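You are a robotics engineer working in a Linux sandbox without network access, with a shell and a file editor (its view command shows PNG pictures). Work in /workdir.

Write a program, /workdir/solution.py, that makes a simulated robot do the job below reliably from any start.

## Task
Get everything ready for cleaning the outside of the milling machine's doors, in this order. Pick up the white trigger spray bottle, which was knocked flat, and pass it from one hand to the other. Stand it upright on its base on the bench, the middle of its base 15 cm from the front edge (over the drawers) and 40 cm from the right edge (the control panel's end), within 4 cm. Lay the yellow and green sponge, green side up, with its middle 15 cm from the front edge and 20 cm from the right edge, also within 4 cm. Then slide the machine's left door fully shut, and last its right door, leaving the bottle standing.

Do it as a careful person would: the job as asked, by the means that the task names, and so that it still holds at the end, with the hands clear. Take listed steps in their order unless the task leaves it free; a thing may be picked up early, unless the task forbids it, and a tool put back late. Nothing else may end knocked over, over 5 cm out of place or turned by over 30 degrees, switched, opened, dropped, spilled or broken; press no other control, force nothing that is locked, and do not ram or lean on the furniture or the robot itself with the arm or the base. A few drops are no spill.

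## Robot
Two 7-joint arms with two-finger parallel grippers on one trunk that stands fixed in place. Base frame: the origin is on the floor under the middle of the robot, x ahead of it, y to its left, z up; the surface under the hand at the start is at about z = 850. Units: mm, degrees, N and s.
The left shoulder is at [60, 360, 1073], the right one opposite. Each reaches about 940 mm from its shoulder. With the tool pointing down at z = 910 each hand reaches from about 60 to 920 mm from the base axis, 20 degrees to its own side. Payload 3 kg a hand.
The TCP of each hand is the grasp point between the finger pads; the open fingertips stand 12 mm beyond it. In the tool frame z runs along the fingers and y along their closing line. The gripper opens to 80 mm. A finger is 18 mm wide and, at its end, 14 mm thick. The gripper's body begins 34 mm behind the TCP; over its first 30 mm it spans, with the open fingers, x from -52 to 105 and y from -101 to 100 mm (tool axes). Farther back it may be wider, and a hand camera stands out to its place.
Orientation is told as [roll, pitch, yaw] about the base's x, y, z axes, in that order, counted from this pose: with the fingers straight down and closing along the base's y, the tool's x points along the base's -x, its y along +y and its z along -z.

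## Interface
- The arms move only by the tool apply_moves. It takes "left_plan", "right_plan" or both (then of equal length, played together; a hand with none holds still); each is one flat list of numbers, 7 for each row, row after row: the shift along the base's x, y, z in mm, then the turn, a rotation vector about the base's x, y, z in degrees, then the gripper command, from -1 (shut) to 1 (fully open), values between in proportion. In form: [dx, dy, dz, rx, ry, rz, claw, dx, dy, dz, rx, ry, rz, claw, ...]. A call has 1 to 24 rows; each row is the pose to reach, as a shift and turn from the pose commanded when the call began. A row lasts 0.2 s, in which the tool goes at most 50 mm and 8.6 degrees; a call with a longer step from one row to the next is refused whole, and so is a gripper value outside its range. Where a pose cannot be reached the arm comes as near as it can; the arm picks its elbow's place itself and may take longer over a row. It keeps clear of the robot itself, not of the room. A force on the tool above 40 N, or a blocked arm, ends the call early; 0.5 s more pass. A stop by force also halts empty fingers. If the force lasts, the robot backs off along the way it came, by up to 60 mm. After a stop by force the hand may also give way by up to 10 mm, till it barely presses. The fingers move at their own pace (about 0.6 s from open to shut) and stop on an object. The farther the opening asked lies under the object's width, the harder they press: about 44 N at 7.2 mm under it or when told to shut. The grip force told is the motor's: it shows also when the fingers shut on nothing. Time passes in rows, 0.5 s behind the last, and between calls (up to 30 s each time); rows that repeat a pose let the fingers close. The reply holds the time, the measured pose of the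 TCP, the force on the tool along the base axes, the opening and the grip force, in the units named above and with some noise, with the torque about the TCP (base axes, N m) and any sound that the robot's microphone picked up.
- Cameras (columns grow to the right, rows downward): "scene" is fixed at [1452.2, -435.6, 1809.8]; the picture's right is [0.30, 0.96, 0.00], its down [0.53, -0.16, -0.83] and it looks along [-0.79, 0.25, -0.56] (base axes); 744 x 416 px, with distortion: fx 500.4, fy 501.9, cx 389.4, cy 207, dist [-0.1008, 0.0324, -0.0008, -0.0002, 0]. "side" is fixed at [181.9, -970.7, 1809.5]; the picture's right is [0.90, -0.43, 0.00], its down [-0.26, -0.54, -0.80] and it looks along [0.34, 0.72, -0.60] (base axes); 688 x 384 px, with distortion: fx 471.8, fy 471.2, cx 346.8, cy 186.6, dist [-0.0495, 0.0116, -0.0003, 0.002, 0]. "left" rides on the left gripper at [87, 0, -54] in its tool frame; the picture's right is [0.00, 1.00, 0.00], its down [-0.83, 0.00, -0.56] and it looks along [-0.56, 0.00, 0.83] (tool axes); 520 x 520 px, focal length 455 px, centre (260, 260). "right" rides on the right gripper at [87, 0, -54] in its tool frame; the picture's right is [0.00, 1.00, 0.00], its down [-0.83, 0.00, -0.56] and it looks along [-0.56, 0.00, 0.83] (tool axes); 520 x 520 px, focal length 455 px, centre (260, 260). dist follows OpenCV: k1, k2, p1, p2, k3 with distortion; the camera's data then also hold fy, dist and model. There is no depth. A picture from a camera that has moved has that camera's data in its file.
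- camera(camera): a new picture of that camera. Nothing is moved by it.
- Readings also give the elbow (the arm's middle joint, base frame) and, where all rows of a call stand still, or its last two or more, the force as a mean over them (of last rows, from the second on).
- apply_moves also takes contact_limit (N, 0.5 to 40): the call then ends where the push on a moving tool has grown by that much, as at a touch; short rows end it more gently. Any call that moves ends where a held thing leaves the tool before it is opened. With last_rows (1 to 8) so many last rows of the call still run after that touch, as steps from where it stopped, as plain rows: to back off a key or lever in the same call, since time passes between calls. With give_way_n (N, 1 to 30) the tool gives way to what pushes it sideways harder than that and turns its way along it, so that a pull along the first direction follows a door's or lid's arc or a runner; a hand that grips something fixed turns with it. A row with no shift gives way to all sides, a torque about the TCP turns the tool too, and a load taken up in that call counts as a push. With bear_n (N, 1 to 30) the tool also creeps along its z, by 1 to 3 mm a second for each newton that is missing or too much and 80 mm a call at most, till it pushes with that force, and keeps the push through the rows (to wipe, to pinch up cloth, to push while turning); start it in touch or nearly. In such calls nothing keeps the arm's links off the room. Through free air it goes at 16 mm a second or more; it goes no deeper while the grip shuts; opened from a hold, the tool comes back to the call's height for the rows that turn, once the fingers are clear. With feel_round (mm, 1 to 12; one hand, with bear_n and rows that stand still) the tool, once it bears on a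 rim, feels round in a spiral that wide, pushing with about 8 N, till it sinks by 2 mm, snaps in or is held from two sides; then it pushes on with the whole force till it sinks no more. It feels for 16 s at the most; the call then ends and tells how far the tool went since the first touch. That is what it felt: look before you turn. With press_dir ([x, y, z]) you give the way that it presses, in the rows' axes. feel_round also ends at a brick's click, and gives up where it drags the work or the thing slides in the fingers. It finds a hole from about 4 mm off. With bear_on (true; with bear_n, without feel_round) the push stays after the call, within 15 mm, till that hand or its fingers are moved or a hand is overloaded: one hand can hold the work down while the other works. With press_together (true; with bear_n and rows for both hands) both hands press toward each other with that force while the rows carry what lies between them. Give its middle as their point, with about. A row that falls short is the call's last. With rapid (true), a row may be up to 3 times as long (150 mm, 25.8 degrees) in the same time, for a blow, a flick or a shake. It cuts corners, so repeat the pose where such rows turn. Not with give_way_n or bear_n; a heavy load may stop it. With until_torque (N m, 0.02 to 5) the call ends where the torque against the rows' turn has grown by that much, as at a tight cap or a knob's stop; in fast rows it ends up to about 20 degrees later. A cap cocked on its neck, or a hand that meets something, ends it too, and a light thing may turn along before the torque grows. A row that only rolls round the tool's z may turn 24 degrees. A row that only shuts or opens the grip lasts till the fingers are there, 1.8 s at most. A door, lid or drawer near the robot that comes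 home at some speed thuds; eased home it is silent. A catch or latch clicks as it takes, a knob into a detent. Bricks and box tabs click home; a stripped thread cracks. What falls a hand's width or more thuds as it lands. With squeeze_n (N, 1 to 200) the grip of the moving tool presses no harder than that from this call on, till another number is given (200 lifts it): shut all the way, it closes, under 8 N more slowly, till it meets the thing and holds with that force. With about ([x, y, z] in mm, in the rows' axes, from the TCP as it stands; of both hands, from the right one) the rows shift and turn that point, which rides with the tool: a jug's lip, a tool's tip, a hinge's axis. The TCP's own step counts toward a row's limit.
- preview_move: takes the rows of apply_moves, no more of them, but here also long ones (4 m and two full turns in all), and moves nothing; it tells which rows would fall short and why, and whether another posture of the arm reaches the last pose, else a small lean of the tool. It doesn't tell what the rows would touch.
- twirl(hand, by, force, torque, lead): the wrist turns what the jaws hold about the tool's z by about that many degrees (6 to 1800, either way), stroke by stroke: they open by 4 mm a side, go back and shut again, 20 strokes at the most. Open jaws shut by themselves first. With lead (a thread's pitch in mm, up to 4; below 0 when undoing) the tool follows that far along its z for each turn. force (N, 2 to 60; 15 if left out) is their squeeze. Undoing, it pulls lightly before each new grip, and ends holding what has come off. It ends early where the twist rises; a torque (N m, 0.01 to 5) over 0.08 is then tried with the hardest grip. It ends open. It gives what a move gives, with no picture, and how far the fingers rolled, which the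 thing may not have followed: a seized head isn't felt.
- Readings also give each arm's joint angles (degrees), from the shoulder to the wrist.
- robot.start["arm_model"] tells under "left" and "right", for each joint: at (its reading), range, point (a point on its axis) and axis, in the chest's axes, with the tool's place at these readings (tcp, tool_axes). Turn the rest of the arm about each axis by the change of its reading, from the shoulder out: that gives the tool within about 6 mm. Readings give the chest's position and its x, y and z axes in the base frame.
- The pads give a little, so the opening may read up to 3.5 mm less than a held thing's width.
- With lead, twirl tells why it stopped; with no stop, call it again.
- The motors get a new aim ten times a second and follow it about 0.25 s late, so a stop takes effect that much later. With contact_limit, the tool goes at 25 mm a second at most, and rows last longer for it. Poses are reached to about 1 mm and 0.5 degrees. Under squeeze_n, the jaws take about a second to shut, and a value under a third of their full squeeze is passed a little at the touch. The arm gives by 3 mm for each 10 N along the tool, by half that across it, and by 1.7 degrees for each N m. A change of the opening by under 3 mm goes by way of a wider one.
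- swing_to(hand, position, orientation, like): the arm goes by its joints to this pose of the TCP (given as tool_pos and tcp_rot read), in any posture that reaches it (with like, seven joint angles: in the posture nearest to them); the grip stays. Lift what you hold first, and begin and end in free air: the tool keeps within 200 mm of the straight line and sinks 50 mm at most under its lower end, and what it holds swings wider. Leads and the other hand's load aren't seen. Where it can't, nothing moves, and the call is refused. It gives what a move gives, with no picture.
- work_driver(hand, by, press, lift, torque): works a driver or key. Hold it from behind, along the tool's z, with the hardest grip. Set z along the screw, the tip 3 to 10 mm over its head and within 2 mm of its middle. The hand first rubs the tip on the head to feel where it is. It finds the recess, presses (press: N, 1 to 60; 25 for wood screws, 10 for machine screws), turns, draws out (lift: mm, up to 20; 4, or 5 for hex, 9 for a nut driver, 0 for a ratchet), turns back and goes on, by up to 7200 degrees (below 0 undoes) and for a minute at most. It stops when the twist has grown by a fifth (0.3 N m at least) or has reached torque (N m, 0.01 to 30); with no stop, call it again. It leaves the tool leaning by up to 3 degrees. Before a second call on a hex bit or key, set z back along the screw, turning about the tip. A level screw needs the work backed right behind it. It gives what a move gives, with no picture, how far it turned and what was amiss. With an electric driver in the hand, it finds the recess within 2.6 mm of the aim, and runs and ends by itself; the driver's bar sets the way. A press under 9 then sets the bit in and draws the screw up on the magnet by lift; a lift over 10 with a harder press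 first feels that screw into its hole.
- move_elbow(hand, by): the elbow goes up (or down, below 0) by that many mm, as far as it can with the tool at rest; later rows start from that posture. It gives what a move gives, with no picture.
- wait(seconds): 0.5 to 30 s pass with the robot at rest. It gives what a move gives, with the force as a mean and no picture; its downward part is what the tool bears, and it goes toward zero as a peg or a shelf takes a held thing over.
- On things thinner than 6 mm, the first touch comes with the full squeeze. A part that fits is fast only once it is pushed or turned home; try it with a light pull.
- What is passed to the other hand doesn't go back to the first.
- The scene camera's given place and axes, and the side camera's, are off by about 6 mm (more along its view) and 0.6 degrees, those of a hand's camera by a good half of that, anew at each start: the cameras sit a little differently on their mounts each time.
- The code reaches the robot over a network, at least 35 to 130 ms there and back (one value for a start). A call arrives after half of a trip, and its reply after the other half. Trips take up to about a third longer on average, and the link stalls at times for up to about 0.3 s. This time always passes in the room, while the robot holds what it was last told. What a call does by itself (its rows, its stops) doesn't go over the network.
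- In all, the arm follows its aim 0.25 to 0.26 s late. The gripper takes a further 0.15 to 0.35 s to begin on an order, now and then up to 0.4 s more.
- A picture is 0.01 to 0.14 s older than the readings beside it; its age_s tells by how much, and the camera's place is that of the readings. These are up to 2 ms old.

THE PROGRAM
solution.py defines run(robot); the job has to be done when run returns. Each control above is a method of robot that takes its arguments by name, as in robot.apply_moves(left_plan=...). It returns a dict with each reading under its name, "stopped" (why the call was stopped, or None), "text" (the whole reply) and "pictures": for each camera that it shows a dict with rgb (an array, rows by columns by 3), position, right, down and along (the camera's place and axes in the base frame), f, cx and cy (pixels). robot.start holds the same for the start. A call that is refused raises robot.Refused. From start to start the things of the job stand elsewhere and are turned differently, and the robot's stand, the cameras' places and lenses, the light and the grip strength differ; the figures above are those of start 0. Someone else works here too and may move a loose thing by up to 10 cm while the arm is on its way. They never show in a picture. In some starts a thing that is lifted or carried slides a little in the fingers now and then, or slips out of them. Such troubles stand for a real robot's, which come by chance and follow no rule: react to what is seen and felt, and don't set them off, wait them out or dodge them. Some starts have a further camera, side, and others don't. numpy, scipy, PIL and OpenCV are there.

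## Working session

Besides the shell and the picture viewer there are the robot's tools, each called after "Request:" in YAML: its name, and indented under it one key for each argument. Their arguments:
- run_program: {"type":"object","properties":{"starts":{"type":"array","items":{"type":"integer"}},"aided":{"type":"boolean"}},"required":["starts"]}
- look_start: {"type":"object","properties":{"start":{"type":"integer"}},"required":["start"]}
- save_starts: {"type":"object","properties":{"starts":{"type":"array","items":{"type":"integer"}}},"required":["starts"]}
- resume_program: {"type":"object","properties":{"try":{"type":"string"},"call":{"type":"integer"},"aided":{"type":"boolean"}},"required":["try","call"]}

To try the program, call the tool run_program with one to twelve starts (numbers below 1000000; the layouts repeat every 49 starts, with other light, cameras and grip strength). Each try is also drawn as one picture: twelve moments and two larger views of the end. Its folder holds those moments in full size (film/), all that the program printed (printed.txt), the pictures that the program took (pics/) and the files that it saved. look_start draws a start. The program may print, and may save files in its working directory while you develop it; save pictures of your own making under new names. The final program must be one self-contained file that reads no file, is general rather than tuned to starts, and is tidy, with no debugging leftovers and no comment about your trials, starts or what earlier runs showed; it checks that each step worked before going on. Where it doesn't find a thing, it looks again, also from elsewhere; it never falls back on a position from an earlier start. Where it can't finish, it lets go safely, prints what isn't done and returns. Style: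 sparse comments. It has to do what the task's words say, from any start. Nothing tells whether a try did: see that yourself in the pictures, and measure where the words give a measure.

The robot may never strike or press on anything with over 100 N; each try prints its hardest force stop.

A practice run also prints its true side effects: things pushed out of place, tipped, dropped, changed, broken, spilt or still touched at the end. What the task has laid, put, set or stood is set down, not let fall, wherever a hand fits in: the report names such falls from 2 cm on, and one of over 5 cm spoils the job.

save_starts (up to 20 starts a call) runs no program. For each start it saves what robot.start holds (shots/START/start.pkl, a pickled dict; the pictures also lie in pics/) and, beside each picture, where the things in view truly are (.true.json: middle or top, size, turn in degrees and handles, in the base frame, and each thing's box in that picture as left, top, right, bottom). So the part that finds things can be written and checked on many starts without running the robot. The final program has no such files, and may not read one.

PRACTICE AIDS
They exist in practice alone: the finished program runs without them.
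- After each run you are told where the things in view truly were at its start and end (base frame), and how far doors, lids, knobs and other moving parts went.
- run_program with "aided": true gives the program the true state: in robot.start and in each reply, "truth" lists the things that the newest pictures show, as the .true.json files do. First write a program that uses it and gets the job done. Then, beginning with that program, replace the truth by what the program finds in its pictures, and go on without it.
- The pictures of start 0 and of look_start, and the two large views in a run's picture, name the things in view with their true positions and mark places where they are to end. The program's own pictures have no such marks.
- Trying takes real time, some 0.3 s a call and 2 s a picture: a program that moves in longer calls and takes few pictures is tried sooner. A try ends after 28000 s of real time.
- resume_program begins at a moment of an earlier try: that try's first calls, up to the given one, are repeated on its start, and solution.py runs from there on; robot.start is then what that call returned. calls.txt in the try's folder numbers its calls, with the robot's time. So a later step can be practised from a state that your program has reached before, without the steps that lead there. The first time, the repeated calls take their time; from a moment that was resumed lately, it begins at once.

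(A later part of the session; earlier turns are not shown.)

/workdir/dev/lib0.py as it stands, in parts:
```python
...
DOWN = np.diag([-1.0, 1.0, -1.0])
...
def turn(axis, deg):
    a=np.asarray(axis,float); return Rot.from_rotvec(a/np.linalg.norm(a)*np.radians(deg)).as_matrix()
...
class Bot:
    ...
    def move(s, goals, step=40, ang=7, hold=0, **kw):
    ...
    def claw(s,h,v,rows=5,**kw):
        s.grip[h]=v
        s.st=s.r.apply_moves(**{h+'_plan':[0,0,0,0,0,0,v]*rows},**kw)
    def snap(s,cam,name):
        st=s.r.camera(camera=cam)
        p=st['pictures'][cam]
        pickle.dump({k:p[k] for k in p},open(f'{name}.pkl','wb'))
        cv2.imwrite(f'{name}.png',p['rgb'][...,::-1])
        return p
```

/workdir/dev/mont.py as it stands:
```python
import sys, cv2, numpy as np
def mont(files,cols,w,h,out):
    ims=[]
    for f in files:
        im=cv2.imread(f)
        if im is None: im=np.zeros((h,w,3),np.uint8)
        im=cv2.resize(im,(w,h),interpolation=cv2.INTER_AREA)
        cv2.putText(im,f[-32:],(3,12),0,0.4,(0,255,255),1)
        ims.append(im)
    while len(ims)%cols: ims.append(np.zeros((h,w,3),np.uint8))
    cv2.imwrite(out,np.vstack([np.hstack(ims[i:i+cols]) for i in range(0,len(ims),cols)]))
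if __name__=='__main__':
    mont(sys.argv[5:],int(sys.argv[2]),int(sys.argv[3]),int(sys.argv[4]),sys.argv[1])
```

```bash
cd /workdir; R=runs/007_start11; head -75 $R/printed.txt | cut -c1-330 | grep -v "^left_\|^right_\|^chest\|^time"; python3 dev/mont.py dev/m1.png 4 480 480 $R/{left_a,left_b,left_c,left_e,right_a,right_b,right_e,right_g}.png
```

```text
a t 3.8 [700.1, 314.9, 1200.2] [-0.4, -70.1, -3.0] F [-0.5, 0.2, 0.8] M [-0.02, 0.03, 0.04] w 79.8 q [-86.7, -6.8, 84.7, 132.6, -18.7, -23.7, 21.9] None []
b t 6.2 [873.0, 314.6, 1135.0] [0.5, -69.7, -3.3] F [-0.6, 0.2, 1.2] M [0.03, 0.0, 0.0] w 79.8 q [-158.6, -37.0, 145.4, 88.3, -50.2, -21.0, 63.9] None []
c t 8.8 [915.3, 313.2, 1120.3] [0.3, -70.2, -3.5] F [0.0, 0.4, 0.2] M [-0.04, -0.02, -0.02] w 79.8 q [-162.7, -53.8, 136.0, 54.1, -90.2, -23.5, 119.7] None ['left hand out of reach, approached as far as the arm can: row 2 (row 2: joint 1, 7 at its end (1 is at the shoulder); short by 14.0 mm and 0.0 degrees)']
d t 10.9 [915.2, 313.0, 1120.4] [0.3, -70.2, -3.5] F [-0.2, 0.6, -0.1] M [0.01, 0.0, 0.0] w 33.5 q [-162.7, -53.8, 136.0, 54.2, -90.1, -23.5, 119.6] None []
10 t 11.7 [915.7, 312.2, 1119.4] [0.4, -70.2, -3.6] F [0.1, 0.0, -0.5] M [0.0, 0.04, -0.01] w 33.5 q [-162.6, -54.0, 135.9, 54.0, -90.2, -23.4, 119.8] None ['left hand out of reach, approached as far as the arm can: row 1 (row 1: joint 1, 7 at its end (1 is at the shoulder); short by 7.0 mm and 0.0 degrees)']
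   door 353.0
30 t 12.6 [917.3, 311.3, 1118.9] [0.5, -70.5, -3.5] F [-0.9, 3.4, 0.7] M [-0.02, 0.0, 0.08] w 34.1 q [-162.6, -54.3, 135.9, 53.6, -90.0, -23.0, 119.8] None ['left hand out of reach, approached as far as the arm can: row 1 (row 1: joint 1, 7 at its end (1 is at the shoulder); short by 7.0 mm and 0.0 degrees)']
   door 353.0
100 t 13.8 [918.3, 290.0, 1118.2] [0.7, -70.9, -5.2] F [-1.6, 6.3, 1.3] M [0.03, -0.02, 0.1] w 34.3 q [-162.8, -54.1, 139.1, 52.5, -92.2, -21.7, 119.8] None ['left hand out of reach, approached as far as the arm can: row 2 (row 2: joint 1, 7 at its end (1 is at the shoulder); short by 7.0 mm and 1.0 degrees)']
   door 331.4
200 t 14.9 [918.6, 271.0, 1118.0] [0.2, -71.3, -5.7] F [3.2, 7.2, 1.7] M [0.04, -0.04, 0.06] w 34.8 q [-161.6, -53.7, 139.8, 53.8, -89.5, -20.9, 116.6] None ['left hand out of reach, approached as far as the arm can: row 2 (row 2: joint 7 at its end (1 is at the shoulder); short by 9.0 mm and 1.0 degrees)']
   door 312.6
260 t 16.0 [918.0, 252.8, 1117.6] [1.1, -71.4, -7.8] F [4.0, 6.8, 2.5] M [0.04, -0.02, 0.07] w 34.8 q [-159.5, -55.3, 136.5, 52.4, -88.2, -22.1, 118.2] None ['left hand out of reach, approached as far as the arm can: row 2 (row 2: joint 7 at its end (1 is at the shoulder); short by 11.0 mm and 1.0 degrees)']
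   door 294.2
300 t 17.1 [917.3, 236.5, 1117.5] [0.0, -71.7, -7.8] F [2.9, 7.4, 1.8] M [-0.05, -0.08, 0.05] w 34.8 q [-158.6, -55.6, 136.6, 51.8, -87.7, -22.0, 118.3] None ['left hand out of reach, approached as far as the arm can: row 2 (row 2: joint 7 at its end (1 is at the shoulder); short by 11.0 mm and 1.0 degrees)']
   door 277.2
330 t 27.1 [916.5, 142.3, 1115.7] [1.1, -73.1, -14.5] F [5.1, 10.0, 3.1] M [0.03, -0.07, 0.1] w 35.5 q [-163.5, -51.4, 162.5, 58.8, -70.8, -12.0, 80.9] None ['left hand out of reach, approached as far as the arm can: row 3 (row 3: joint 1, 3 at its end (1 is at the shoulder); short by 5.0 mm and 1.0 degrees)']
   door 182.1
345 t 34.1 [915.8, 107.3, 1113.9] [3.1, -73.1, -17.7] F [1.7, 10.4, 4.5] M [0.03, -0.08, 0.15] w 35.1 q [-159.4, -52.1, 162.1, 62.4, -48.5, -11.7, 59.0] None ['left hand out of reach, approached as far as the arm can: row 2 (row 2: joint 3 at its end (1 is at the shoulder); short by 4.0 mm and 0.0 degrees)']
   door 146.5
355 t 40.2 [916.2, 86.8, 1110.3] [3.5, -73.0, -19.0] F [5.3, 10.5, 3.4] M [-0.01, -0.08, 0.13] w 34.9 q [-158.4, -53.5, 163.8, 61.6, -41.1, -10.7, 51.0] None ['left hand out of reach, approached as far as the arm can: row 2 (row 2: joint 3 at its end (1 is at the shoulder); short by 5.0 mm and 0.0 degrees)']
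   door 125.7
362 t 46.3 [916.5, 70.3, 1107.2] [4.6, -73.1, -20.5] F [3.3, 10.0, 4.7] M [0.0, -0.1, 0.18] w 35.2 q [-156.5, -54.8, 163.9, 61.3, -31.3, -10.3, 41.5] None ['left hand out of reach, approached as far as the arm can: row 2 (row 2: joint 3 at its end (1 is at the shoulder); short by 5.0 mm and 1.0 degrees)']
   door 109.3
left hand out of reach, approached as far as the arm can: row 2 (row 2: joint 3 at its end (1 is at the shoulder); short by 5.0 mm and 1.0 degrees)
left joints allow a turn about the tool's z of: [270.0, -80.0]
f t 51.6 [841.2, 88.1, 1128.7] [4.3, -73.2, -20.6] F [0.2, 0.5, -0.2] M [0.01, 0.04, -0.01] w 37.9 q [-138.8, -40.5, 144.2, 90.4, -25.4, -22.8, 42.9] None []
   door 109.2
a t 61.3 [701.5, -454.2, 1200.2] [-0.4, -70.0, -5.9] F [0.0, -0.7, 0.0] M [0.0, 0.0, 0.02] w 79.9 q [-12.6, 0.7, 1.3, 131.8, -11.9, -22.9, 9.1] None []
b t 63.7 [873.8, -448.2, 1135.6] [0.3, -70.0, -6.6] F [0.7, -0.4, -0.3] M [-0.03, -0.02, -0.02] w 79.9 q [-5.5, 32.8, -1.0, 95.1, -0.8, -17.9, 1.3] None []
c t 67.5 [927.3, -454.3, 1113.9] [0.3, -69.9, -6.1] F [0.0, -0.1, 0.6] M [0.01, 0.0, 0.0] w 79.9 q [-7.1, 44.5, 0.9, 78.3, -1.9, -12.7, 1.2] None []
d t 69.9 [927.4, -453.7, 1114.7] [0.3, -69.9, -6.0] F [0.1, 0.1, 0.3] M [-0.01, 0.04, 0.02] w 33.8 q [-7.0, 44.4, 0.8, 78.3, -1.9, -12.6, 1.2] None []
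10 t 70.7 [928.1, -450.4, 1114.9] [0.7, -69.9, -6.9] F [-1.0, -9.3, 0.0] M [0.01, -0.01, -0.04] w 34.8 q [-5.3, 44.5, -1.1, 78.1, -0.7, -12.5, 1.7] None []
   door 353.0
30 t 71.8 [928.9, -419.7, 1115.6] [-0.1, -70.4, -3.9] F [-1.6, -5.9, 0.9] M [0.05, -0.04, 0.0] w 34.5 q [-3.6, 44.2, -0.7, 78.8, -1.0, -13.4, 1.3] None []
   door 321.5
100 t 73.5 [928.1, -357.0, 1115.4] [-0.1, -69.8, 0.1] F [-2.4, -7.8, -0.4] M [0.03, -0.01, -0.08] w 34.7 q [0.7, 43.5, -0.9, 79.8, -0.7, -13.1, 1.3] None []
   door 258.8
200 t 75.6 [930.3, -252.7, 1115.5] [-0.7, -69.8, 7.6] F [-0.5, -6.6, 0.4] M [-0.02, 0.02, -0.04] w 34.6 q [7.5, 45.2, -0.8, 76.6, -0.8, -11.6, 1.0] None []
   door 154.6
260 t 77.2 [929.1, -194.9, 1115.3] [-0.3, -70.3, 11.3] F [2.3, -5.7, 3.2] M [-0.12, -0.01, 0.03] w 34.9 q [10.4, 47.2, 0.2, 73.4, -1.2, -10.9, 0.8] None []
   door 96.6
300 t 78.6 [929.9, -151.8, 1115.3] [0.3, -70.0, 13.3] F [3.5, -5.4, 1.6] M [-0.08, -0.04, 0.05] w 34.3 q [13.1, 49.3, 0.4, 69.5, -1.1, -8.8, 0.9] None []
   door 53.6
330 t 80.7 [929.6, -128.3, 1115.1] [-0.5, -70.0, 15.3] F [2.5, -10.9, 0.7] M [-0.13, 0.0, -0.03] w 35.1 q [15.3, 50.8, -0.8, 66.9, -0.8, -7.7, 1.2] None []
   door 30.4
345 t 82.4 [929.2, -109.0, 1115.1] [0.0, -70.0, 16.5] F [2.8, -9.9, 3.1] M [-0.13, -0.04, 0.0] w 35.0 q [15.4, 52.1, 0.9, 64.6, -1.5, -6.7, 0.6] None []
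   door 10.8
355 t 83.7 [929.1, -98.3, 1114.8] [0.1, -70.1, 16.5] F [3.4, -8.6, 2.3] M [-0.13, -0.05, 0.04] w 34.9 q [17.0, 52.9, -0.6, 63.2, -0.9, -6.2, 1.4] None ['heard: click']
   door -0.0
362 t 84.9 [929.5, -97.9, 1114.6] [-0.5, -70.0, 17.1] F [-1.3, -15.8, 0.2] M [-0.14, -0.02, -0.11] w 35.8 q [17.2, 53.1, -0.8, 62.8, -0.9, -5.9, 1.4] None []
   door -0.0
```

View /workdir/dev/m1.png

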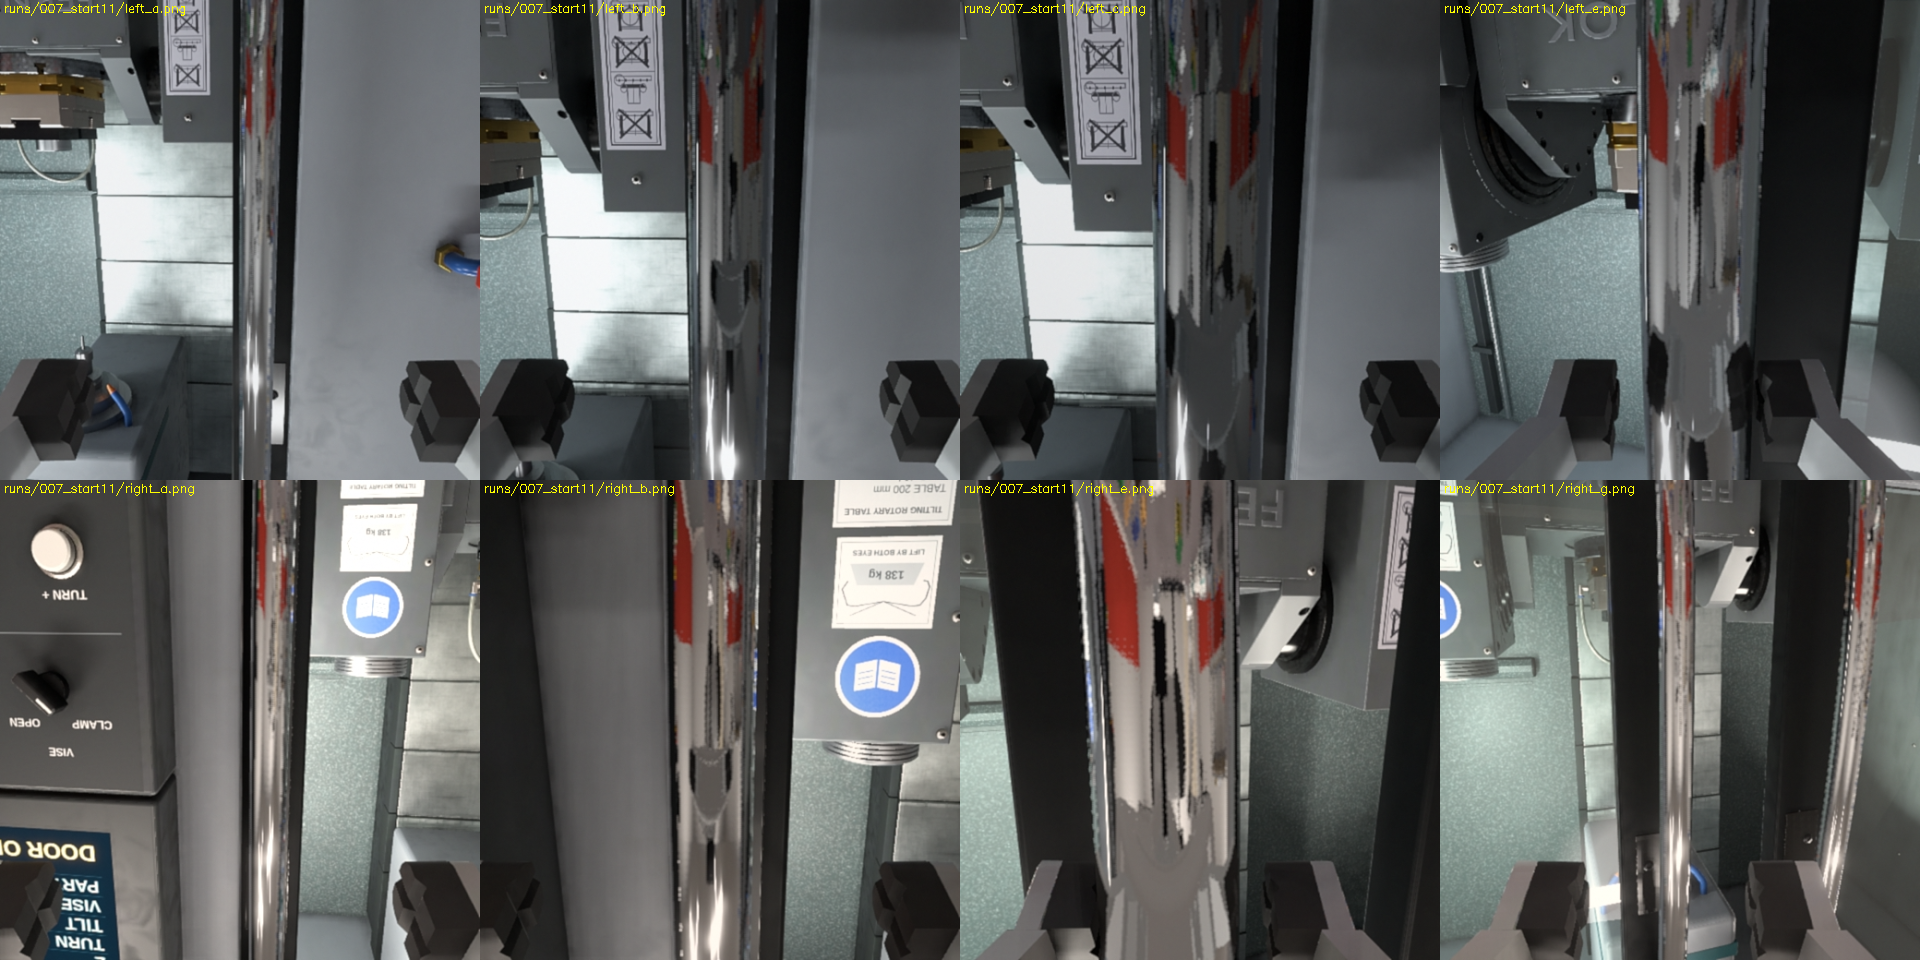

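```bash
cd /workdir; cat > dev/e5.py <<'E'
def get(st,name):
    for t in st['truth']:
        if t['name']==name: return t
def Rn(head,pitch): return turn([0,0,1],head)@turn([0,1,0],-pitch)@DOWN
def run(robot):
    b=Bot(robot)
    def log(tag):
        st=b.st; t=get(st,'spray bottle'); s=get(st,'sponge')
        I=lambda v:[int(round(x)) for x in v]
        print(tag,st['time_s'],'B',I(t['centre']),t['yaw'],t['tilt'],'S',I(s['centre']),'L',I(st['left_tool_pos']),st['left_wrist_force'][2],st['left_width'],st['left_grip_force'],'R',I(st['right_tool_pos']),st['right_wrist_force'][2],st['right_width'],(st['stopped'] or '')[:150],[l for l in st['text'].split('\n') if 'hear' in l or 'short' in l])
    def mv(tag,g,**k): b.move(g,**k); log(tag)
    be=np.array(get(b.st,'loading bench')['top']); G=be+[-155,-225,0]; GS=be+[-155,-425,0]
    def neckp():
        t=get(b.st,'spray bottle'); a=np.radians(t['yaw']+90); ax=np.array([np.cos(a),np.sin(a),0]); u=np.array([-np.sin(a),np.cos(a),0])
        return np.array(t['centre'])-57*ax-2*u,ax,t['yaw']-90
    log('0')
    b.grip['left']=0.4
    mv('a',{'left':([450,280,1150],Rn(-70,0)),'right':([400,-350,1300],Rn(0,0))})
    for dz in(200,100,60):
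        neck,ax,hd=neckp(); mv('b',{'left':(neck+[0,0,dz],Rn(hd,0))})
    neck,ax,hd=neckp(); mv('b',{'left':(neck+[0,0,55],Rn(hd,0))})
    mv('c',{'left':(neck+[0,0,1],Rn(hd,0))},step=15,contact_limit=8)
    b.claw('left',-1); log('grip')
    for z,ph,back in((928,0,-3),(971,15,0),(1006,30,10),(1031,45,25),(1055,62,40),(1090,80,40)):
        p=neck+ax*back; p[2]=z
        mv('up',{'left':(p,Rn(hd,ph))},step=15,ang=5)
    mv('f',{'left':(np.r_[p[:2]+[0,-50],1092],Rn(-115,88))},step=20,ang=5)
    H=G+[0,50,242]
    mv('g',{'left':(H+[0,150,0],Rn(-90,98))},step=20,ang=5)
    mv('h',{'left':(H,Rn(-90,90))},step=20,ang=5,hold=4)
    if b.st['left_width']<10:
        b.snap('side','lost'); b.snap('scene','lost2'); return
    b.grip['right']=0.3
    mv('i',{'right':(H+[0,0,130],Rn(0,0))})
    mv('j',{'right':(H+[0,0,62],Rn(0,0))},step=15,contact_limit=6)
    b.claw('right',-1); log('k')
    b.claw('left',0.05); log('l')
    mv('m',{'left':(H+[0,100,0],Rn(-90,90))},step=20)
    b.st=b.r.wait(seconds=1); log('wait')
    mv('n',{'right':(G+[0,0,275],Rn(0,0))},step=15)
    mv('o',{'right':(G+[0,0,235],Rn(0,0))},step=3,contact_limit=4)
    b.claw('right',0.6); log('p')
    mv('q',{'right':(G+[0,-50,450],Rn(0,0))},step=20)
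    mv('r',{'left':(H+[0,150,150],Rn(-90,45))})
    def spp():
        s=get(b.st,'sponge'); c=np.array(s['corners']); e=c[1]-c[0]
        if np.linalg.norm(e[:2])<75: e=c[2]-c[1]
        return np.array(s['centre']),np.degrees(np.arctan2(e[1],e[0]))%180-180
    b.grip['left']=1
    for dz in(330,200,100,60):
        c,hd=spp(); 
        if c[1]-G[1]<150: return
        mv('s',{'left':(c+[0,0,dz],Rn(hd,0))})
    mv('t',{'left':(c+[0,0,2],Rn(hd,0))},step=15,contact_limit=8)
    b.claw('left',-1,squeeze_n=15); log('grip')
    mv('u',{'left':(c+[0,0,60],Rn(hd,0))},step=15)
    mv('v',{'left':(c+[0,150,60],Rn(hd,0))},step=15)
    mv('w',{'left':(c+[0,0,60],Rn(hd,0))},step=15)
    mv('x',{'left':(c+[0,0,-5],Rn(hd,0))},step=10,contact_limit=4)
    b.claw('left',1); log('y')
    mv('z',{'left':(c+[0,0,100],Rn(hd,0))},step=15)
E
cat dev/lib0.py dev/e5.py > solution.py
```

```text
(no output)
```

Request:
run_program:
  starts: [1,3,10,12,14,16,17,18,20,21,22,23]
  aided: true

```text
start 1: the program ran to its end; ended at 80 s after 39 calls; force stops 0; side effects: none; picture: runs/008_start1/film.png
truly, at the start (base frame, mm): spray bottle middle [413.0, 361.0, 877.0], turned -51.0 degrees; loading bench top [535.0, 125.0, 850.0], turned -90.0 degrees; sponge middle [426.0, 169.0, 866.0]; left sliding door middle [969.0, 541.0, 1372.0], slid to 353.0 (shut 0.0, open 353.0); right sliding door middle [969.0, -577.0, 1372.0], slid to 353.0 (shut 0.0, open 353.0)
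truly, at the end (base frame, mm): spray bottle middle [376.0, -100.0, 985.0], turned 0.0 degrees; loading bench top [535.0, 125.0, 850.0], turned -90.0 degrees; sponge middle [427.0, 171.0, 866.0]; left sliding door middle [969.0, 541.0, 1372.0], slid to 353.0 (shut 0.0, open 353.0); right sliding door middle [969.0, -577.0, 1372.0], slid to 353.0 (shut 0.0, open 353.0); oilstone middle [555.0, 150.0, 862.0], turned -15.0 degrees; chuck lever middle [539.0, 301.0, 896.0], turned to 90.2 degrees (shut 0.0, open 100.0); spray bottle trigger middle [339.0, -100.0, 1075.0], turned to -0.0 degrees (shut 0.0, open 20.0); right chuck jaw middle [618.0, 321.0, 911.0], slid to 7.9 (shut 0.0, open 10.0); round aluminium slug middle [640.0, 360.0, 917.0], turned -87.0 degrees; left chuck jaw middle [618.0, 398.0, 911.0], slid to 7.9 (shut 0.0, open 10.0); round aluminium slug middle [708.0, 54.0, 870.0], turned -90.0 degrees; rear chuck jaw middle [684.0, 360.0, 911.0], slid to 7.9 (shut 0.0, open 10.0); job card middle [555.0, -110.0, 851.0], turned -87.0 degrees; tool drawer middle [401.0, 410.0, 721.0], slid to 0.0 (shut 0.0, open 380.0); spoked aluminium wheel middle [755.0, 190.0, 864.0], turned -80.0 degrees
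truly, parts that move: left sliding door slides from 0 (shut) to 353 (open) mm: 353 at the start, 353 to 353 on the way, 353 at the end; right sliding door slides from 0 (shut) to 353 (open) mm: 353 at the start, 353 to 353 on the way, 353 at the end; chuck lever turns from 0 (shut) to 100 (open) degrees: 90.2 at the start, 90.2 to 90.2 on the way, 90.2 at the end; right chuck jaw slides from 0 (shut) to 10 (open) mm: 7.9 at the start, 7.9 to 7.9 on the way, 7.9 at the end; spray bottle trigger turns from 0 (shut) to 20 (open) degrees: -0 at the start, -0 to -0 on the way, -0 at the end; left chuck jaw slides from 0 (shut) to 10 (open) mm: 7.9 at the start, 7.9 to 7.9 on the way, 7.9 at the end; rear chuck jaw slides from 0 (shut) to 10 (open) mm: 7.9 at the start, 7.9 to 7.9 on the way, 7.9 at the end; tool drawer slides from 0 (shut) to 380 (open) mm: 0 at the start, 0 to 0 on the way, 0 at the end
]
m 39.9 B [378, -49, 1029] 0.0 0 S [426, 169, 866] L [379, 50, 1092] -0.2 41.4 0.0 R [382, -49, 1151] -2.5 23.8  []
wait 41.4 B [378, -49, 1029] 0.0 0 S [426, 169, 866] L [379, 50, 1092] -0.4 41.4 0.0 R [382, -49, 1151] -1.7 23.8  []
n 42.9 B [376, -100, 1004] 0.0 0 S [426, 169, 866] L [379, 50, 1092] 0.6 41.4 0.1 R [379, -100, 1125] -1.1 23.8  []
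o 45.4 B [376, -100, 985] 0.0 0 S [426, 169, 866] L [379, 50, 1092] 0.0 41.4 0.2 R [380, -100, 1107] -0.4 23.8 stopped in row 10 (right hand): the force on the tool changed by as much as was asked; the commanded pose now lies on the row's line, as far along as  []
p 47.4 B [376, -100, 985] 0.0 0 S [426, 169, 866] L [379, 50, 1092] -0.1 41.4 0.0 R [380, -100, 1107] 0.2 63.8  []
q 49.9 B [376, -100, 985] 0.0 0 S [426, 169, 866] L [379, 50, 1092] 0.2 41.4 0.0 R [380, -150, 1300] -1.1 63.8  []
r 52.0 B [376, -100, 985] 0.0 0 S [426, 169, 866] L [380, 100, 1242] 0.0 41.4 0.1 R [380, -150, 1300] -1.0 63.8  []
s 54.6 B [376, -100, 985] 0.0 0 S [426, 169, 866] L [426, 168, 1196] -0.3 79.4 0.1 R [380, -150, 1300] -0.5 63.8  []
s 56.0 B [376, -100, 985] 0.0 0 S [426, 169, 866] L [426, 170, 1067] 0.3 79.4 0.0 R [380, -150, 1300] -0.2 63.8  []
s 57.2 B [376, -100, 985] 0.0 0 S [426, 169, 866] L [427, 169, 966] 0.0 79.4 0.0 R [380, -150, 1300] 0.6 63.8  []
s 58.1 B [376, -100, 985] 0.0 0 S [426, 169, 866] L [425, 168, 926] 0.2 79.4 0.0 R [380, -150, 1300] 0.4 63.8  []
t 61.0 B [376, -100, 985] 0.0 0 S [426, 169, 866] L [427, 169, 868] 0.4 79.4 0.1 R [380, -150, 1300] -0.5 63.8  []
grip 65.6 B [376, -100, 985] 0.0 0 S [427, 169, 867] L [427, 169, 868] 0.0 31.9 10.4 R [380, -150, 1300] 0.0 63.8  []
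u 67.0 B [376, -100, 985] 0.0 0 S [425, 169, 924] L [426, 169, 925] 0.1 27.7 13.2 R [380, -150, 1300] -0.2 63.8  []
v 69.7 B [376, -100, 985] 0.0 0 S [427, 319, 926] L [427, 318, 926] -0.2 27.7 13.5 R [380, -150, 1300] 0.7 63.8  []
w 72.3 B [376, -100, 985] 0.0 0 S [425, 170, 925] L [426, 170, 926] 0.2 27.7 13.4 R [380, -150, 1300] 1.2 63.8  []
x 75.7 B [376, -100, 985] 0.0 0 S [426, 169, 867] L [426, 169, 867] 1.6 27.7 13.5 R [380, -150, 1300] -1.2 63.8 stopped in row 7 (left hand): the force on the tool changed by as much as was asked; the commanded pose now lies on the row's line, as far along as th []
y 78.0 B [376, -100, 985] 0.0 0 S [427, 171, 866] L [426, 169, 867] -0.4 79.9 0.0 R [380, -150, 1300] -0.3 63.8  []
z 80.0 B [376, -100, 985] 0.0 0 S [427, 171, 866] L [426, 169, 966] 0.6 79.9 0.0 R [380, -150, 1300] -0.1 63.8  []

start 3: the program ran to its end; ended at 52 s after 27 calls; force stops 0; side effects: none; picture: runs/008_start3/film.png
truly, at the start (base frame, mm): spray bottle middle [413.0, 361.0, 877.0], turned -51.0 degrees; loading bench top [535.0, 125.0, 850.0], turned -90.0 degrees; sponge middle [398.0, 46.0, 866.0]; left sliding door middle [969.0, 541.0, 1372.0], slid to 353.0 (shut 0.0, open 353.0); right sliding door middle [969.0, -576.0, 1372.0], slid to 353.0 (shut 0.0, open 353.0)
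truly, at the end (base frame, mm): spray bottle middle [374.0, -100.0, 985.0], turned 0.0 degrees; loading bench top [535.0, 125.0, 850.0], turned -90.0 degrees; sponge middle [398.0, 46.0, 866.0]; left sliding door middle [969.0, 541.0, 1372.0], slid to 353.0 (shut 0.0, open 353.0); right sliding door middle [969.0, -576.0, 1372.0], slid to 353.0 (shut 0.0, open 353.0); spray bottle trigger middle [337.0, -100.0, 1075.0], turned to -0.0 degrees (shut 0.0, open 20.0); oilstone middle [555.0, 150.0, 862.0], turned -15.0 degrees; chuck lever middle [539.0, 301.0, 896.0], turned to 90.2 degrees (shut 0.0, open 100.0)
truly, parts that move: left sliding door slides from 0 (shut) to 353 (open) mm: 353 at the start, 353 to 353 on the way, 353 at the end; right sliding door slides from 0 (shut) to 353 (open) mm: 353 at the start, 353 to 353 on the way, 353 at the end; chuck lever turns from 0 (shut) to 100 (open) degrees: 90.2 at the start, 90.2 to 90.2 on the way, 90.2 at the end; right chuck jaw slides from 0 (shut) to 10 (open) mm: 7.9 at the start, 7.9 to 7.9 on the way, 7.9 at the end; spray bottle trigger turns from 0 (shut) to 20 (open) degrees: -0 at the start, -0 to -0 on the way, -0 at the end; left chuck jaw slides from 0 (shut) to 10 (open) mm: 7.9 at the start, 7.9 to 7.9 on the way, 7.9 at the end; rear chuck jaw slides from 0 (shut) to 10 (open) mm: 7.9 at the start, 7.9 to 7.9 on the way, 7.9 at the end; tool drawer slides from 0 (shut) to 380 (open) mm: 0 at the start, 0 to 0 on the way, 0 at the end
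350, 1299] -0.7 80.2  []
up 14.7 B [409, 359, 912] -50.0 74 S [398, 46, 866] L [367, 322, 927] -3.4 30.0 44.8 R [400, -350, 1299] -0.7 80.2  []
up 15.8 B [408, 356, 942] -50.0 59 S [398, 46, 866] L [370, 322, 971] -4.5 29.8 45.1 R [400, -350, 1299] -0.6 80.2  []
up 17.2 B [408, 360, 964] -50.0 44 S [398, 46, 866] L [378, 331, 1006] -3.6 29.8 45.4 R [400, -350, 1299] -0.2 80.2  []
up 18.3 B [410, 359, 981] -50.0 27 S [398, 46, 866] L [390, 340, 1032] -4.7 29.8 45.2 R [400, -350, 1299] 0.4 80.2  []
up 19.7 B [401, 351, 995] -49.0 0 S [398, 46, 866] L [401, 348, 1054] -7.4 30.0 44.7 R [400, -350, 1299] 0.8 80.2  []
up 21.1 B [397, 349, 1032] -49.0 5 S [398, 46, 866] L [402, 349, 1090] -7.4 29.7 45.0 R [400, -350, 1299] -0.1 80.2  []
f 22.9 B [395, 293, 1033] -23.0 7 S [398, 46, 866] L [400, 298, 1091] -7.4 29.7 45.7 R [400, -350, 1299] -0.3 80.2  []
g 26.2 B [379, 93, 1034] 2.0 6 S [398, 46, 866] L [382, 101, 1093] -7.8 29.4 44.8 R [400, -350, 1299] -1.1 80.2  []
h 29.1 B [375, -49, 1033] 2.0 4 S [398, 46, 866] L [378, -50, 1092] -7.9 29.4 45.3 R [400, -350, 1299] 0.5 80.2  []
i 31.2 B [375, -49, 1033] 2.0 4 S [398, 46, 866] L [378, -50, 1092] -7.7 29.4 44.7 R [378, -50, 1220] 0.9 52.0  []
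j 34.5 B [375, -49, 1033] 2.0 4 S [398, 46, 866] L [378, -50, 1092] -7.8 29.4 44.8 R [381, -50, 1155] 0.6 52.0  []
k 36.4 B [376, -51, 1032] 1.0 0 S [398, 46, 866] L [378, -49, 1092] -9.1 29.4 45.4 R [381, -51, 1156] 0.7 24.1  []
l 38.1 B [376, -50, 1030] 0.0 0 S [398, 46, 866] L [378, -50, 1093] 0.3 42.7 0.0 R [381, -51, 1153] -2.2 23.8  []
m 39.9 B [376, -51, 1030] 0.0 0 S [398, 46, 866] L [380, 50, 1093] 0.3 42.7 0.1 R [381, -51, 1153] -2.9 23.8  []
wait 41.4 B [376, -50, 1029] 0.0 0 S [398, 46, 866] L [380, 50, 1093] 0.5 42.7 0.1 R [381, -50, 1153] -1.1 23.8  []
n 42.8 B [375, -99, 1001] 0.0 0 S [398, 46, 866] L [380, 50, 1093] -0.5 42.7 0.0 R [381, -99, 1125] -2.0 23.8  []
o 45.1 B [374, -100, 985] 0.0 0 S [398, 46, 866] L [380, 50, 1093] -0.4 42.7 0.1 R [380, -100, 1108] 0.4 23.8 stopped in row 9 (right hand): the force on the tool changed by as much as was asked; the commanded pose now lies on the row's line, as far along as t []
p 47.1 B [374, -100, 985] 0.0 0 S [398, 46, 866] L [380, 50, 1093] 0.9 42.7 0.1 R [380, -100, 1108] -0.8 64.0  []
q 49.6 B [374, -100, 985] 0.0 0 S [398, 46, 866] L [380, 50, 1093] -0.7 42.7 0.2 R [380, -151, 1301] -0.4 64.0  []
r 51.6 B [374, -100, 985] 0.0 0 S [398, 46, 866] L [379, 99, 1241] -0.2 42.7 0.0 R [380, -151, 1300] 0.3 64.0  []

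start 10: the program ran to its end; ended at 82 s after 39 calls; force stops 0; side effects: none; picture: runs/008_start10/film.png
truly, at the start (base frame, mm): spray bottle middle [413.0, 361.0, 877.0], turned -51.0 degrees; loading bench top [535.0, 125.0, 850.0], turned -90.0 degrees; sponge middle [449.0, 185.0, 866.0]; left sliding door middle [969.0, 541.0, 1372.0], slid to 353.0 (shut 0.0, open 353.0); right sliding door middle [969.0, -577.0, 1372.0], slid to 353.0 (shut 0.0, open 353.0)
truly, at the end (base frame, mm): spray bottle middle [388.0, -100.0, 985.0], turned 0.0 degrees; loading bench top [535.0, 125.0, 850.0], turned -90.0 degrees; sponge middle [448.0, 186.0, 866.0]; left sliding door middle [969.0, 541.0, 1372.0], slid to 353.0 (shut 0.0, open 353.0); right sliding door middle [969.0, -577.0, 1372.0], slid to 353.0 (shut 0.0, open 353.0); oilstone middle [555.0, 150.0, 862.0], turned -15.0 degrees; chuck lever middle [539.0, 301.0, 896.0], turned to 90.2 degrees (shut 0.0, open 100.0); right chuck jaw middle [618.0, 321.0, 911.0], slid to 7.9 (shut 0.0, open 10.0); spray bottle trigger middle [351.0, -100.0, 1075.0], turned to -0.0 degrees (shut 0.0, open 20.0); round aluminium slug middle [640.0, 360.0, 917.0], turned -87.0 degrees; left chuck jaw middle [618.0, 398.0, 911.0], slid to 7.9 (shut 0.0, open 10.0); rear chuck jaw middle [684.0, 360.0, 911.0], slid to 7.9 (shut 0.0, open 10.0); round aluminium slug middle [708.0, 54.0, 870.0], turned -90.0 degrees; spoked aluminium wheel middle [755.0, 190.0, 864.0], turned -80.0 degrees; job card middle [555.0, -110.0, 851.0], turned -87.0 degrees; round aluminium slug middle [708.0, -20.0, 870.0], turned -40.0 degrees
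truly, parts that move: left sliding door slides from 0 (shut) to 353 (open) mm: 353 at the start, 353 to 353 on the way, 353 at the end; right sliding door slides from 0 (shut) to 353 (open) mm: 353 at the start, 353 to 353 on the way, 353 at the end; chuck lever turns from 0 (shut) to 100 (open) degrees: 90.2 at the start, 90.2 to 90.2 on the way, 90.2 at the end; right chuck jaw slides from 0 (shut) to 10 (open) mm: 7.9 at the start, 7.9 to 7.9 on the way, 7.9 at the end; spray bottle trigger turns from 0 (shut) to 20 (open) degrees: -0 at the start, -0 to -0 on the way, -0 at the end; left chuck jaw slides from 0 (shut) to 10 (open) mm: 7.9 at the start, 7.9 to 7.9 on the way, 7.9 at the end; rear chuck jaw slides from 0 (shut) to 10 (open) mm: 7.9 at the start, 7.9 to 7.9 on the way, 7.9 at the end
4.2  []
m 41.7 B [380, -50, 1030] 0.0 0 S [449, 185, 866] L [378, 51, 1094] 1.3 41.5 0.1 R [374, -50, 1150] -1.9 24.2  []
wait 43.3 B [380, -50, 1030] 0.0 0 S [449, 185, 866] L [378, 51, 1094] -0.6 41.5 0.1 R [374, -50, 1150] -2.2 24.2  []
n 44.7 B [386, -101, 1007] 0.0 0 S [449, 185, 866] L [378, 51, 1094] -1.0 41.5 0.1 R [381, -101, 1126] -1.6 24.2  []
o 47.3 B [387, -99, 985] 0.0 0 S [449, 185, 866] L [378, 51, 1094] 0.5 41.5 0.0 R [382, -100, 1105] 0.2 24.2 stopped in row 10 (right hand): the force on the tool changed by as much as was asked; the commanded pose now lies on the row's line, as far along as  []
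p 49.3 B [388, -100, 985] 0.0 0 S [449, 185, 866] L [378, 51, 1094] 0.3 41.5 0.0 R [381, -99, 1105] 0.1 63.9  []
q 52.2 B [388, -100, 985] 0.0 0 S [449, 185, 866] L [378, 51, 1094] -0.2 41.5 0.0 R [380, -152, 1300] -0.9 63.9  []
r 54.2 B [388, -100, 985] 0.0 0 S [449, 185, 866] L [381, 101, 1243] -0.8 41.5 0.0 R [380, -152, 1300] 0.9 63.9  []
s 56.1 B [388, -100, 985] 0.0 0 S [449, 185, 866] L [450, 183, 1196] 1.4 79.8 0.0 R [380, -152, 1300] 0.3 63.9  []
s 57.7 B [388, -100, 985] 0.0 0 S [449, 185, 866] L [446, 188, 1066] 0.7 79.8 0.1 R [380, -152, 1300] -0.4 63.9  []
s 59.0 B [388, -100, 985] 0.0 0 S [449, 185, 866] L [447, 183, 965] -0.7 79.8 0.0 R [380, -153, 1300] -0.2 63.9  []
s 59.8 B [388, -100, 985] 0.0 0 S [449, 185, 866] L [450, 186, 923] 0.1 79.8 0.0 R [380, -152, 1300] 0.2 63.9  []
t 62.5 B [388, -100, 985] 0.0 0 S [449, 185, 866] L [449, 185, 870] 1.2 79.8 0.1 R [380, -152, 1300] 0.4 63.9  []
grip 68.3 B [388, -100, 985] 0.0 0 S [450, 185, 867] L [450, 185, 871] 0.2 32.3 10.4 R [380, -152, 1300] 0.1 63.9  []
u 69.7 B [388, -100, 985] 0.0 0 S [448, 185, 922] L [449, 186, 926] 0.2 29.7 12.3 R [380, -152, 1300] 0.3 63.9  []
v 72.3 B [388, -100, 985] 0.0 0 S [450, 333, 922] L [450, 333, 927] -0.1 29.7 12.0 R [380, -152, 1300] -0.2 63.9  []
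w 74.8 B [388, -100, 985] 0.0 0 S [451, 185, 921] L [451, 185, 925] 0.0 29.7 11.8 R [380, -152, 1300] -0.1 63.9  []
x 78.1 B [388, -100, 985] 0.0 0 S [448, 186, 867] L [448, 186, 870] 1.1 29.7 12.0 R [380, -152, 1300] 0.2 63.9 stopped in row 7 (left hand): the force on the tool changed by as much as was asked; the commanded pose now lies on the row's line, as far along as th []
y 80.5 B [388, -100, 985] 0.0 0 S [448, 186, 866] L [448, 186, 869] 0.2 79.9 0.1 R [380, -152, 1300] -0.9 63.9  []
z 82.5 B [388, -100, 985] 0.0 0 S [448, 186, 866] L [446, 185, 968] 0.7 79.9 0.1 R [380, -152, 1300] 0.6 63.9  []

start 12: the program ran to its end; ended at 84 s after 39 calls; force stops 0; side effects: none; picture: runs/008_start12/film.png
truly, at the start (base frame, mm): spray bottle middle [463.0, 311.0, 877.0], turned -51.0 degrees; loading bench top [585.0, 75.0, 850.0], turned -90.0 degrees; sponge middle [454.0, 67.0, 866.0]; left sliding door middle [1019.0, 491.0, 1372.0], slid to 353.0 (shut 0.0, open 353.0); right sliding door middle [1019.0, -627.0, 1372.0], slid to 353.0 (shut 0.0, open 353.0)
truly, at the end (base frame, mm): spray bottle middle [430.0, -150.0, 985.0], turned 0.0 degrees; loading bench top [585.0, 75.0, 850.0], turned -90.0 degrees; sponge middle [453.0, 69.0, 866.0]; left sliding door middle [1019.0, 491.0, 1372.0], slid to 353.0 (shut 0.0, open 353.0); right sliding door middle [1019.0, -627.0, 1372.0], slid to 353.0 (shut 0.0, open 353.0); oilstone middle [605.0, 100.0, 862.0], turned -15.0 degrees; spray bottle trigger middle [393.0, -150.0, 1075.0], turned to -0.0 degrees (shut 0.0, open 20.0); chuck lever middle [589.0, 251.0, 896.0], turned to 90.2 degrees (shut 0.0, open 100.0); job card middle [605.0, -160.0, 851.0], turned -87.0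 degrees; right chuck jaw middle [668.0, 271.0, 911.0], slid to 7.9 (shut 0.0, open 10.0); round aluminium slug middle [758.0, 4.0, 870.0], turned -90.0 degrees; round aluminium slug middle [690.0, 310.0, 917.0], turned -87.0 degrees; round aluminium slug middle [758.0, -70.0, 870.0], turned -40.0 degrees; left chuck jaw middle [668.0, 348.0, 911.0], slid to 7.9 (shut 0.0, open 10.0); clamp drawer middle [451.0, -210.0, 721.0], slid to 0.0 (shut 0.0, open 380.0); spoked aluminium wheel middle [805.0, 140.0, 864.0], turned -80.0 degrees
truly, parts that move: left sliding door slides from 0 (shut) to 353 (open) mm: 353 at the start, 353 to 353 on the way, 353 at the end; right sliding door slides from 0 (shut) to 353 (open) mm: 353 at the start, 353 to 353 on the way, 353 at the end; spray bottle trigger turns from 0 (shut) to 20 (open) degrees: -0 at the start, -0 to -0 on the way, -0 at the end; chuck lever turns from 0 (shut) to 100 (open) degrees: 90.2 at the start, 90.2 to 90.2 on the way, 90.2 at the end; right chuck jaw slides from 0 (shut) to 10 (open) mm: 7.9 at the start, 7.9 to 7.9 on the way, 7.9 at the end; left chuck jaw slides from 0 (shut) to 10 (open) mm: 7.9 at the start, 7.9 to 7.9 on the way, 7.9 at the end; rear chuck jaw slides from 0 (shut) to 10 (open) mm: 7.9 at the start, 7.9 to 7.9 on the way, 7.9 at the end; tool drawer slides from 0 (shut) to 380 (open) mm: 0 at the start, 0 to 0 on the way, 0 at the end
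R [430, -100, 1152] -1.6 24.0  []
m 40.0 B [428, -100, 1031] 0.0 0 S [454, 67, 866] L [429, 0, 1092] -0.6 41.4 0.1 R [430, -100, 1152] -1.5 24.0  []
wait 41.6 B [428, -100, 1030] 0.0 0 S [454, 67, 866] L [429, 0, 1092] 0.3 41.4 0.0 R [430, -100, 1152] -1.7 24.0  []
n 43.1 B [429, -149, 1005] 0.0 0 S [454, 67, 866] L [429, 0, 1092] -0.2 41.4 0.0 R [431, -150, 1126] -2.4 24.0  []
o 45.6 B [430, -150, 985] 0.0 0 S [454, 67, 866] L [429, 0, 1092] -0.1 41.4 0.1 R [431, -150, 1106] 0.8 24.0 stopped in row 10 (right hand): the force on the tool changed by as much as was asked; the commanded pose now lies on the row's line, as far along as  []
p 47.8 B [430, -150, 985] 0.0 0 S [454, 67, 866] L [429, 0, 1092] -0.3 41.4 0.1 R [431, -150, 1106] -0.7 64.1  []
q 50.6 B [430, -150, 985] 0.0 0 S [454, 67, 866] L [429, 0, 1092] 0.3 41.4 0.0 R [429, -200, 1300] -0.6 64.1  []
r 52.7 B [430, -150, 985] 0.0 0 S [454, 67, 866] L [430, 49, 1241] 0.4 41.4 0.1 R [429, -200, 1299] 0.4 64.1  []
s 56.1 B [430, -150, 985] 0.0 0 S [454, 67, 866] L [454, 68, 1197] -0.3 79.8 0.1 R [429, -200, 1299] 0.9 64.1  []
s 57.5 B [430, -150, 985] 0.0 0 S [454, 67, 866] L [452, 67, 1066] 0.3 79.8 0.1 R [429, -199, 1299] -0.3 64.1  []
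s 58.8 B [430, -150, 985] 0.0 0 S [454, 67, 866] L [453, 66, 966] 0.1 79.8 0.0 R [429, -199, 1299] 0.2 64.1  []
s 59.6 B [430, -150, 985] 0.0 0 S [454, 67, 866] L [455, 68, 927] 0.1 79.8 0.1 R [429, -199, 1300] -0.4 64.1  []
t 62.5 B [430, -150, 985] 0.0 0 S [454, 67, 866] L [455, 68, 867] -0.1 79.8 0.1 R [429, -199, 1299] 0.8 64.1  []
grip 68.6 B [430, -150, 985] 0.0 0 S [454, 68, 867] L [455, 68, 867] -0.4 32.5 10.0 R [429, -199, 1299] 0.0 64.1  []
u 70.5 B [430, -150, 985] 0.0 0 S [453, 66, 926] L [454, 66, 926] 0.1 41.1 7.2 R [429, -199, 1299] -0.4 64.1  []
v 73.4 B [430, -150, 985] 0.0 0 S [453, 216, 926] L [454, 216, 926] 0.5 30.8 11.3 R [429, -199, 1300] 0.8 64.1  []
w 76.0 B [430, -150, 985] 0.0 0 S [454, 67, 924] L [455, 67, 924] -0.4 29.0 12.0 R [429, -199, 1299] -0.3 64.1  []
x 79.3 B [430, -150, 985] 0.0 0 S [453, 68, 867] L [454, 68, 866] 1.1 29.0 11.7 R [429, -199, 1299] 0.3 64.1 stopped in row 7 (left hand): the force on the tool changed by as much as was asked; the commanded pose now lies on the row's line, as far along as th []
y 81.7 B [430, -150, 985] 0.0 0 S [453, 69, 866] L [454, 68, 866] -0.1 79.8 0.1 R [429, -199, 1299] 0.1 64.1  []
z 83.8 B [430, -150, 985] 0.0 0 S [453, 69, 866] L [454, 67, 966] -0.4 79.8 0.0 R [429, -200, 1299] -0.9 64.1  []

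start 14: the program ran to its end; ended at 82 s after 39 calls; force stops 0; side effects: none; picture: runs/008_start14/film.png
truly, at the start (base frame, mm): spray bottle middle [463.0, 361.0, 877.0], turned -51.0 degrees; loading bench top [585.0, 125.0, 850.0], turned -90.0 degrees; sponge middle [446.0, 66.0, 866.0]; left sliding door middle [1019.0, 541.0, 1372.0], slid to 353.0 (shut 0.0, open 353.0); right sliding door middle [1019.0, -576.0, 1372.0], slid to 353.0 (shut 0.0, open 353.0)
truly, at the end (base frame, mm): spray bottle middle [427.0, -101.0, 985.0], turned 0.0 degrees; loading bench top [585.0, 125.0, 850.0], turned -90.0 degrees; sponge middle [446.0, 65.0, 866.0]; left sliding door middle [1019.0, 541.0, 1372.0], slid to 353.0 (shut 0.0, open 353.0); right sliding door middle [1019.0, -576.0, 1372.0], slid to 353.0 (shut 0.0, open 353.0); spray bottle trigger middle [391.0, -101.0, 1075.0], turned to -0.0 degrees (shut 0.0, open 20.0); oilstone middle [605.0, 150.0, 862.0], turned -15.0 degrees; job card middle [605.0, -110.0, 851.0], turned -87.0 degrees; chuck lever middle [589.0, 301.0, 896.0], turned to 90.2 degrees (shut 0.0, open 100.0); round aluminium slug middle [758.0, 54.0, 870.0], turned -90.0 degrees; round aluminium slug middle [758.0, -20.0, 870.0], turned -40.0 degrees; right chuck jaw middle [668.0, 322.0, 911.0], slid to 7.9 (shut 0.0, open 10.0); inspection stamp middle [575.0, -250.0, 885.0], turned -85.0 degrees; round aluminium slug middle [758.0, -94.0, 870.0], turned 10.0 degrees; blue parts tray middle [795.0, -20.0, 859.0], turned -90.0 degrees; round aluminium slug middle [690.0, 360.0, 917.0], turned -87.0 degrees
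truly, parts that move: left sliding door slides from 0 (shut) to 353 (open) mm: 353 at the start, 353 to 353 on the way, 353 at the end; right sliding door slides from 0 (shut) to 353 (open) mm: 353 at the start, 353 to 353 on the way, 353 at the end; chuck lever turns from 0 (shut) to 100 (open) degrees: 90.2 at the start, 90.2 to 90.2 on the way, 90.2 at the end; spray bottle trigger turns from 0 (shut) to 20 (open) degrees: -0 at the start, -0 to -0 on the way, -0 at the end; right chuck jaw slides from 0 (shut) to 10 (open) mm: 7.9 at the start, 7.9 to 7.9 on the way, 7.9 at the end; left chuck jaw slides from 0 (shut) to 10 (open) mm: 7.9 at the start, 7.9 to 7.9 on the way, 7.9 at the end; rear chuck jaw slides from 0 (shut) to 10 (open) mm: 7.9 at the start, 7.9 to 7.9 on the way, 7.9 at the end
30, -50, 1152] -2.8 23.9  []
m 40.9 B [428, -51, 1030] 0.0 0 S [446, 66, 866] L [430, 50, 1092] -0.2 41.8 0.0 R [430, -50, 1152] -3.1 23.9  []
wait 42.5 B [428, -50, 1030] 0.0 0 S [446, 66, 866] L [430, 50, 1092] -0.7 41.8 0.0 R [430, -50, 1152] -1.7 23.9  []
n 43.9 B [427, -100, 1004] 0.0 0 S [446, 66, 866] L [430, 50, 1092] -1.1 41.8 0.1 R [430, -100, 1125] -2.4 23.9  []
o 46.5 B [428, -100, 985] 0.0 0 S [446, 66, 866] L [430, 50, 1092] 0.2 41.8 0.1 R [430, -100, 1107] 0.4 23.9 stopped in row 10 (right hand): the force on the tool changed by as much as was asked; the commanded pose now lies on the row's line, as far along as  []
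p 48.5 B [427, -101, 985] 0.0 0 S [446, 66, 866] L [430, 50, 1092] -0.4 41.8 0.1 R [430, -100, 1107] 0.3 63.9  []
q 51.2 B [427, -101, 985] 0.0 0 S [446, 66, 866] L [430, 50, 1092] -0.5 41.8 0.1 R [431, -152, 1300] -0.2 63.9  []
r 53.2 B [427, -101, 985] 0.0 0 S [446, 66, 866] L [430, 101, 1241] -0.9 41.8 0.0 R [431, -151, 1299] 1.1 63.9  []
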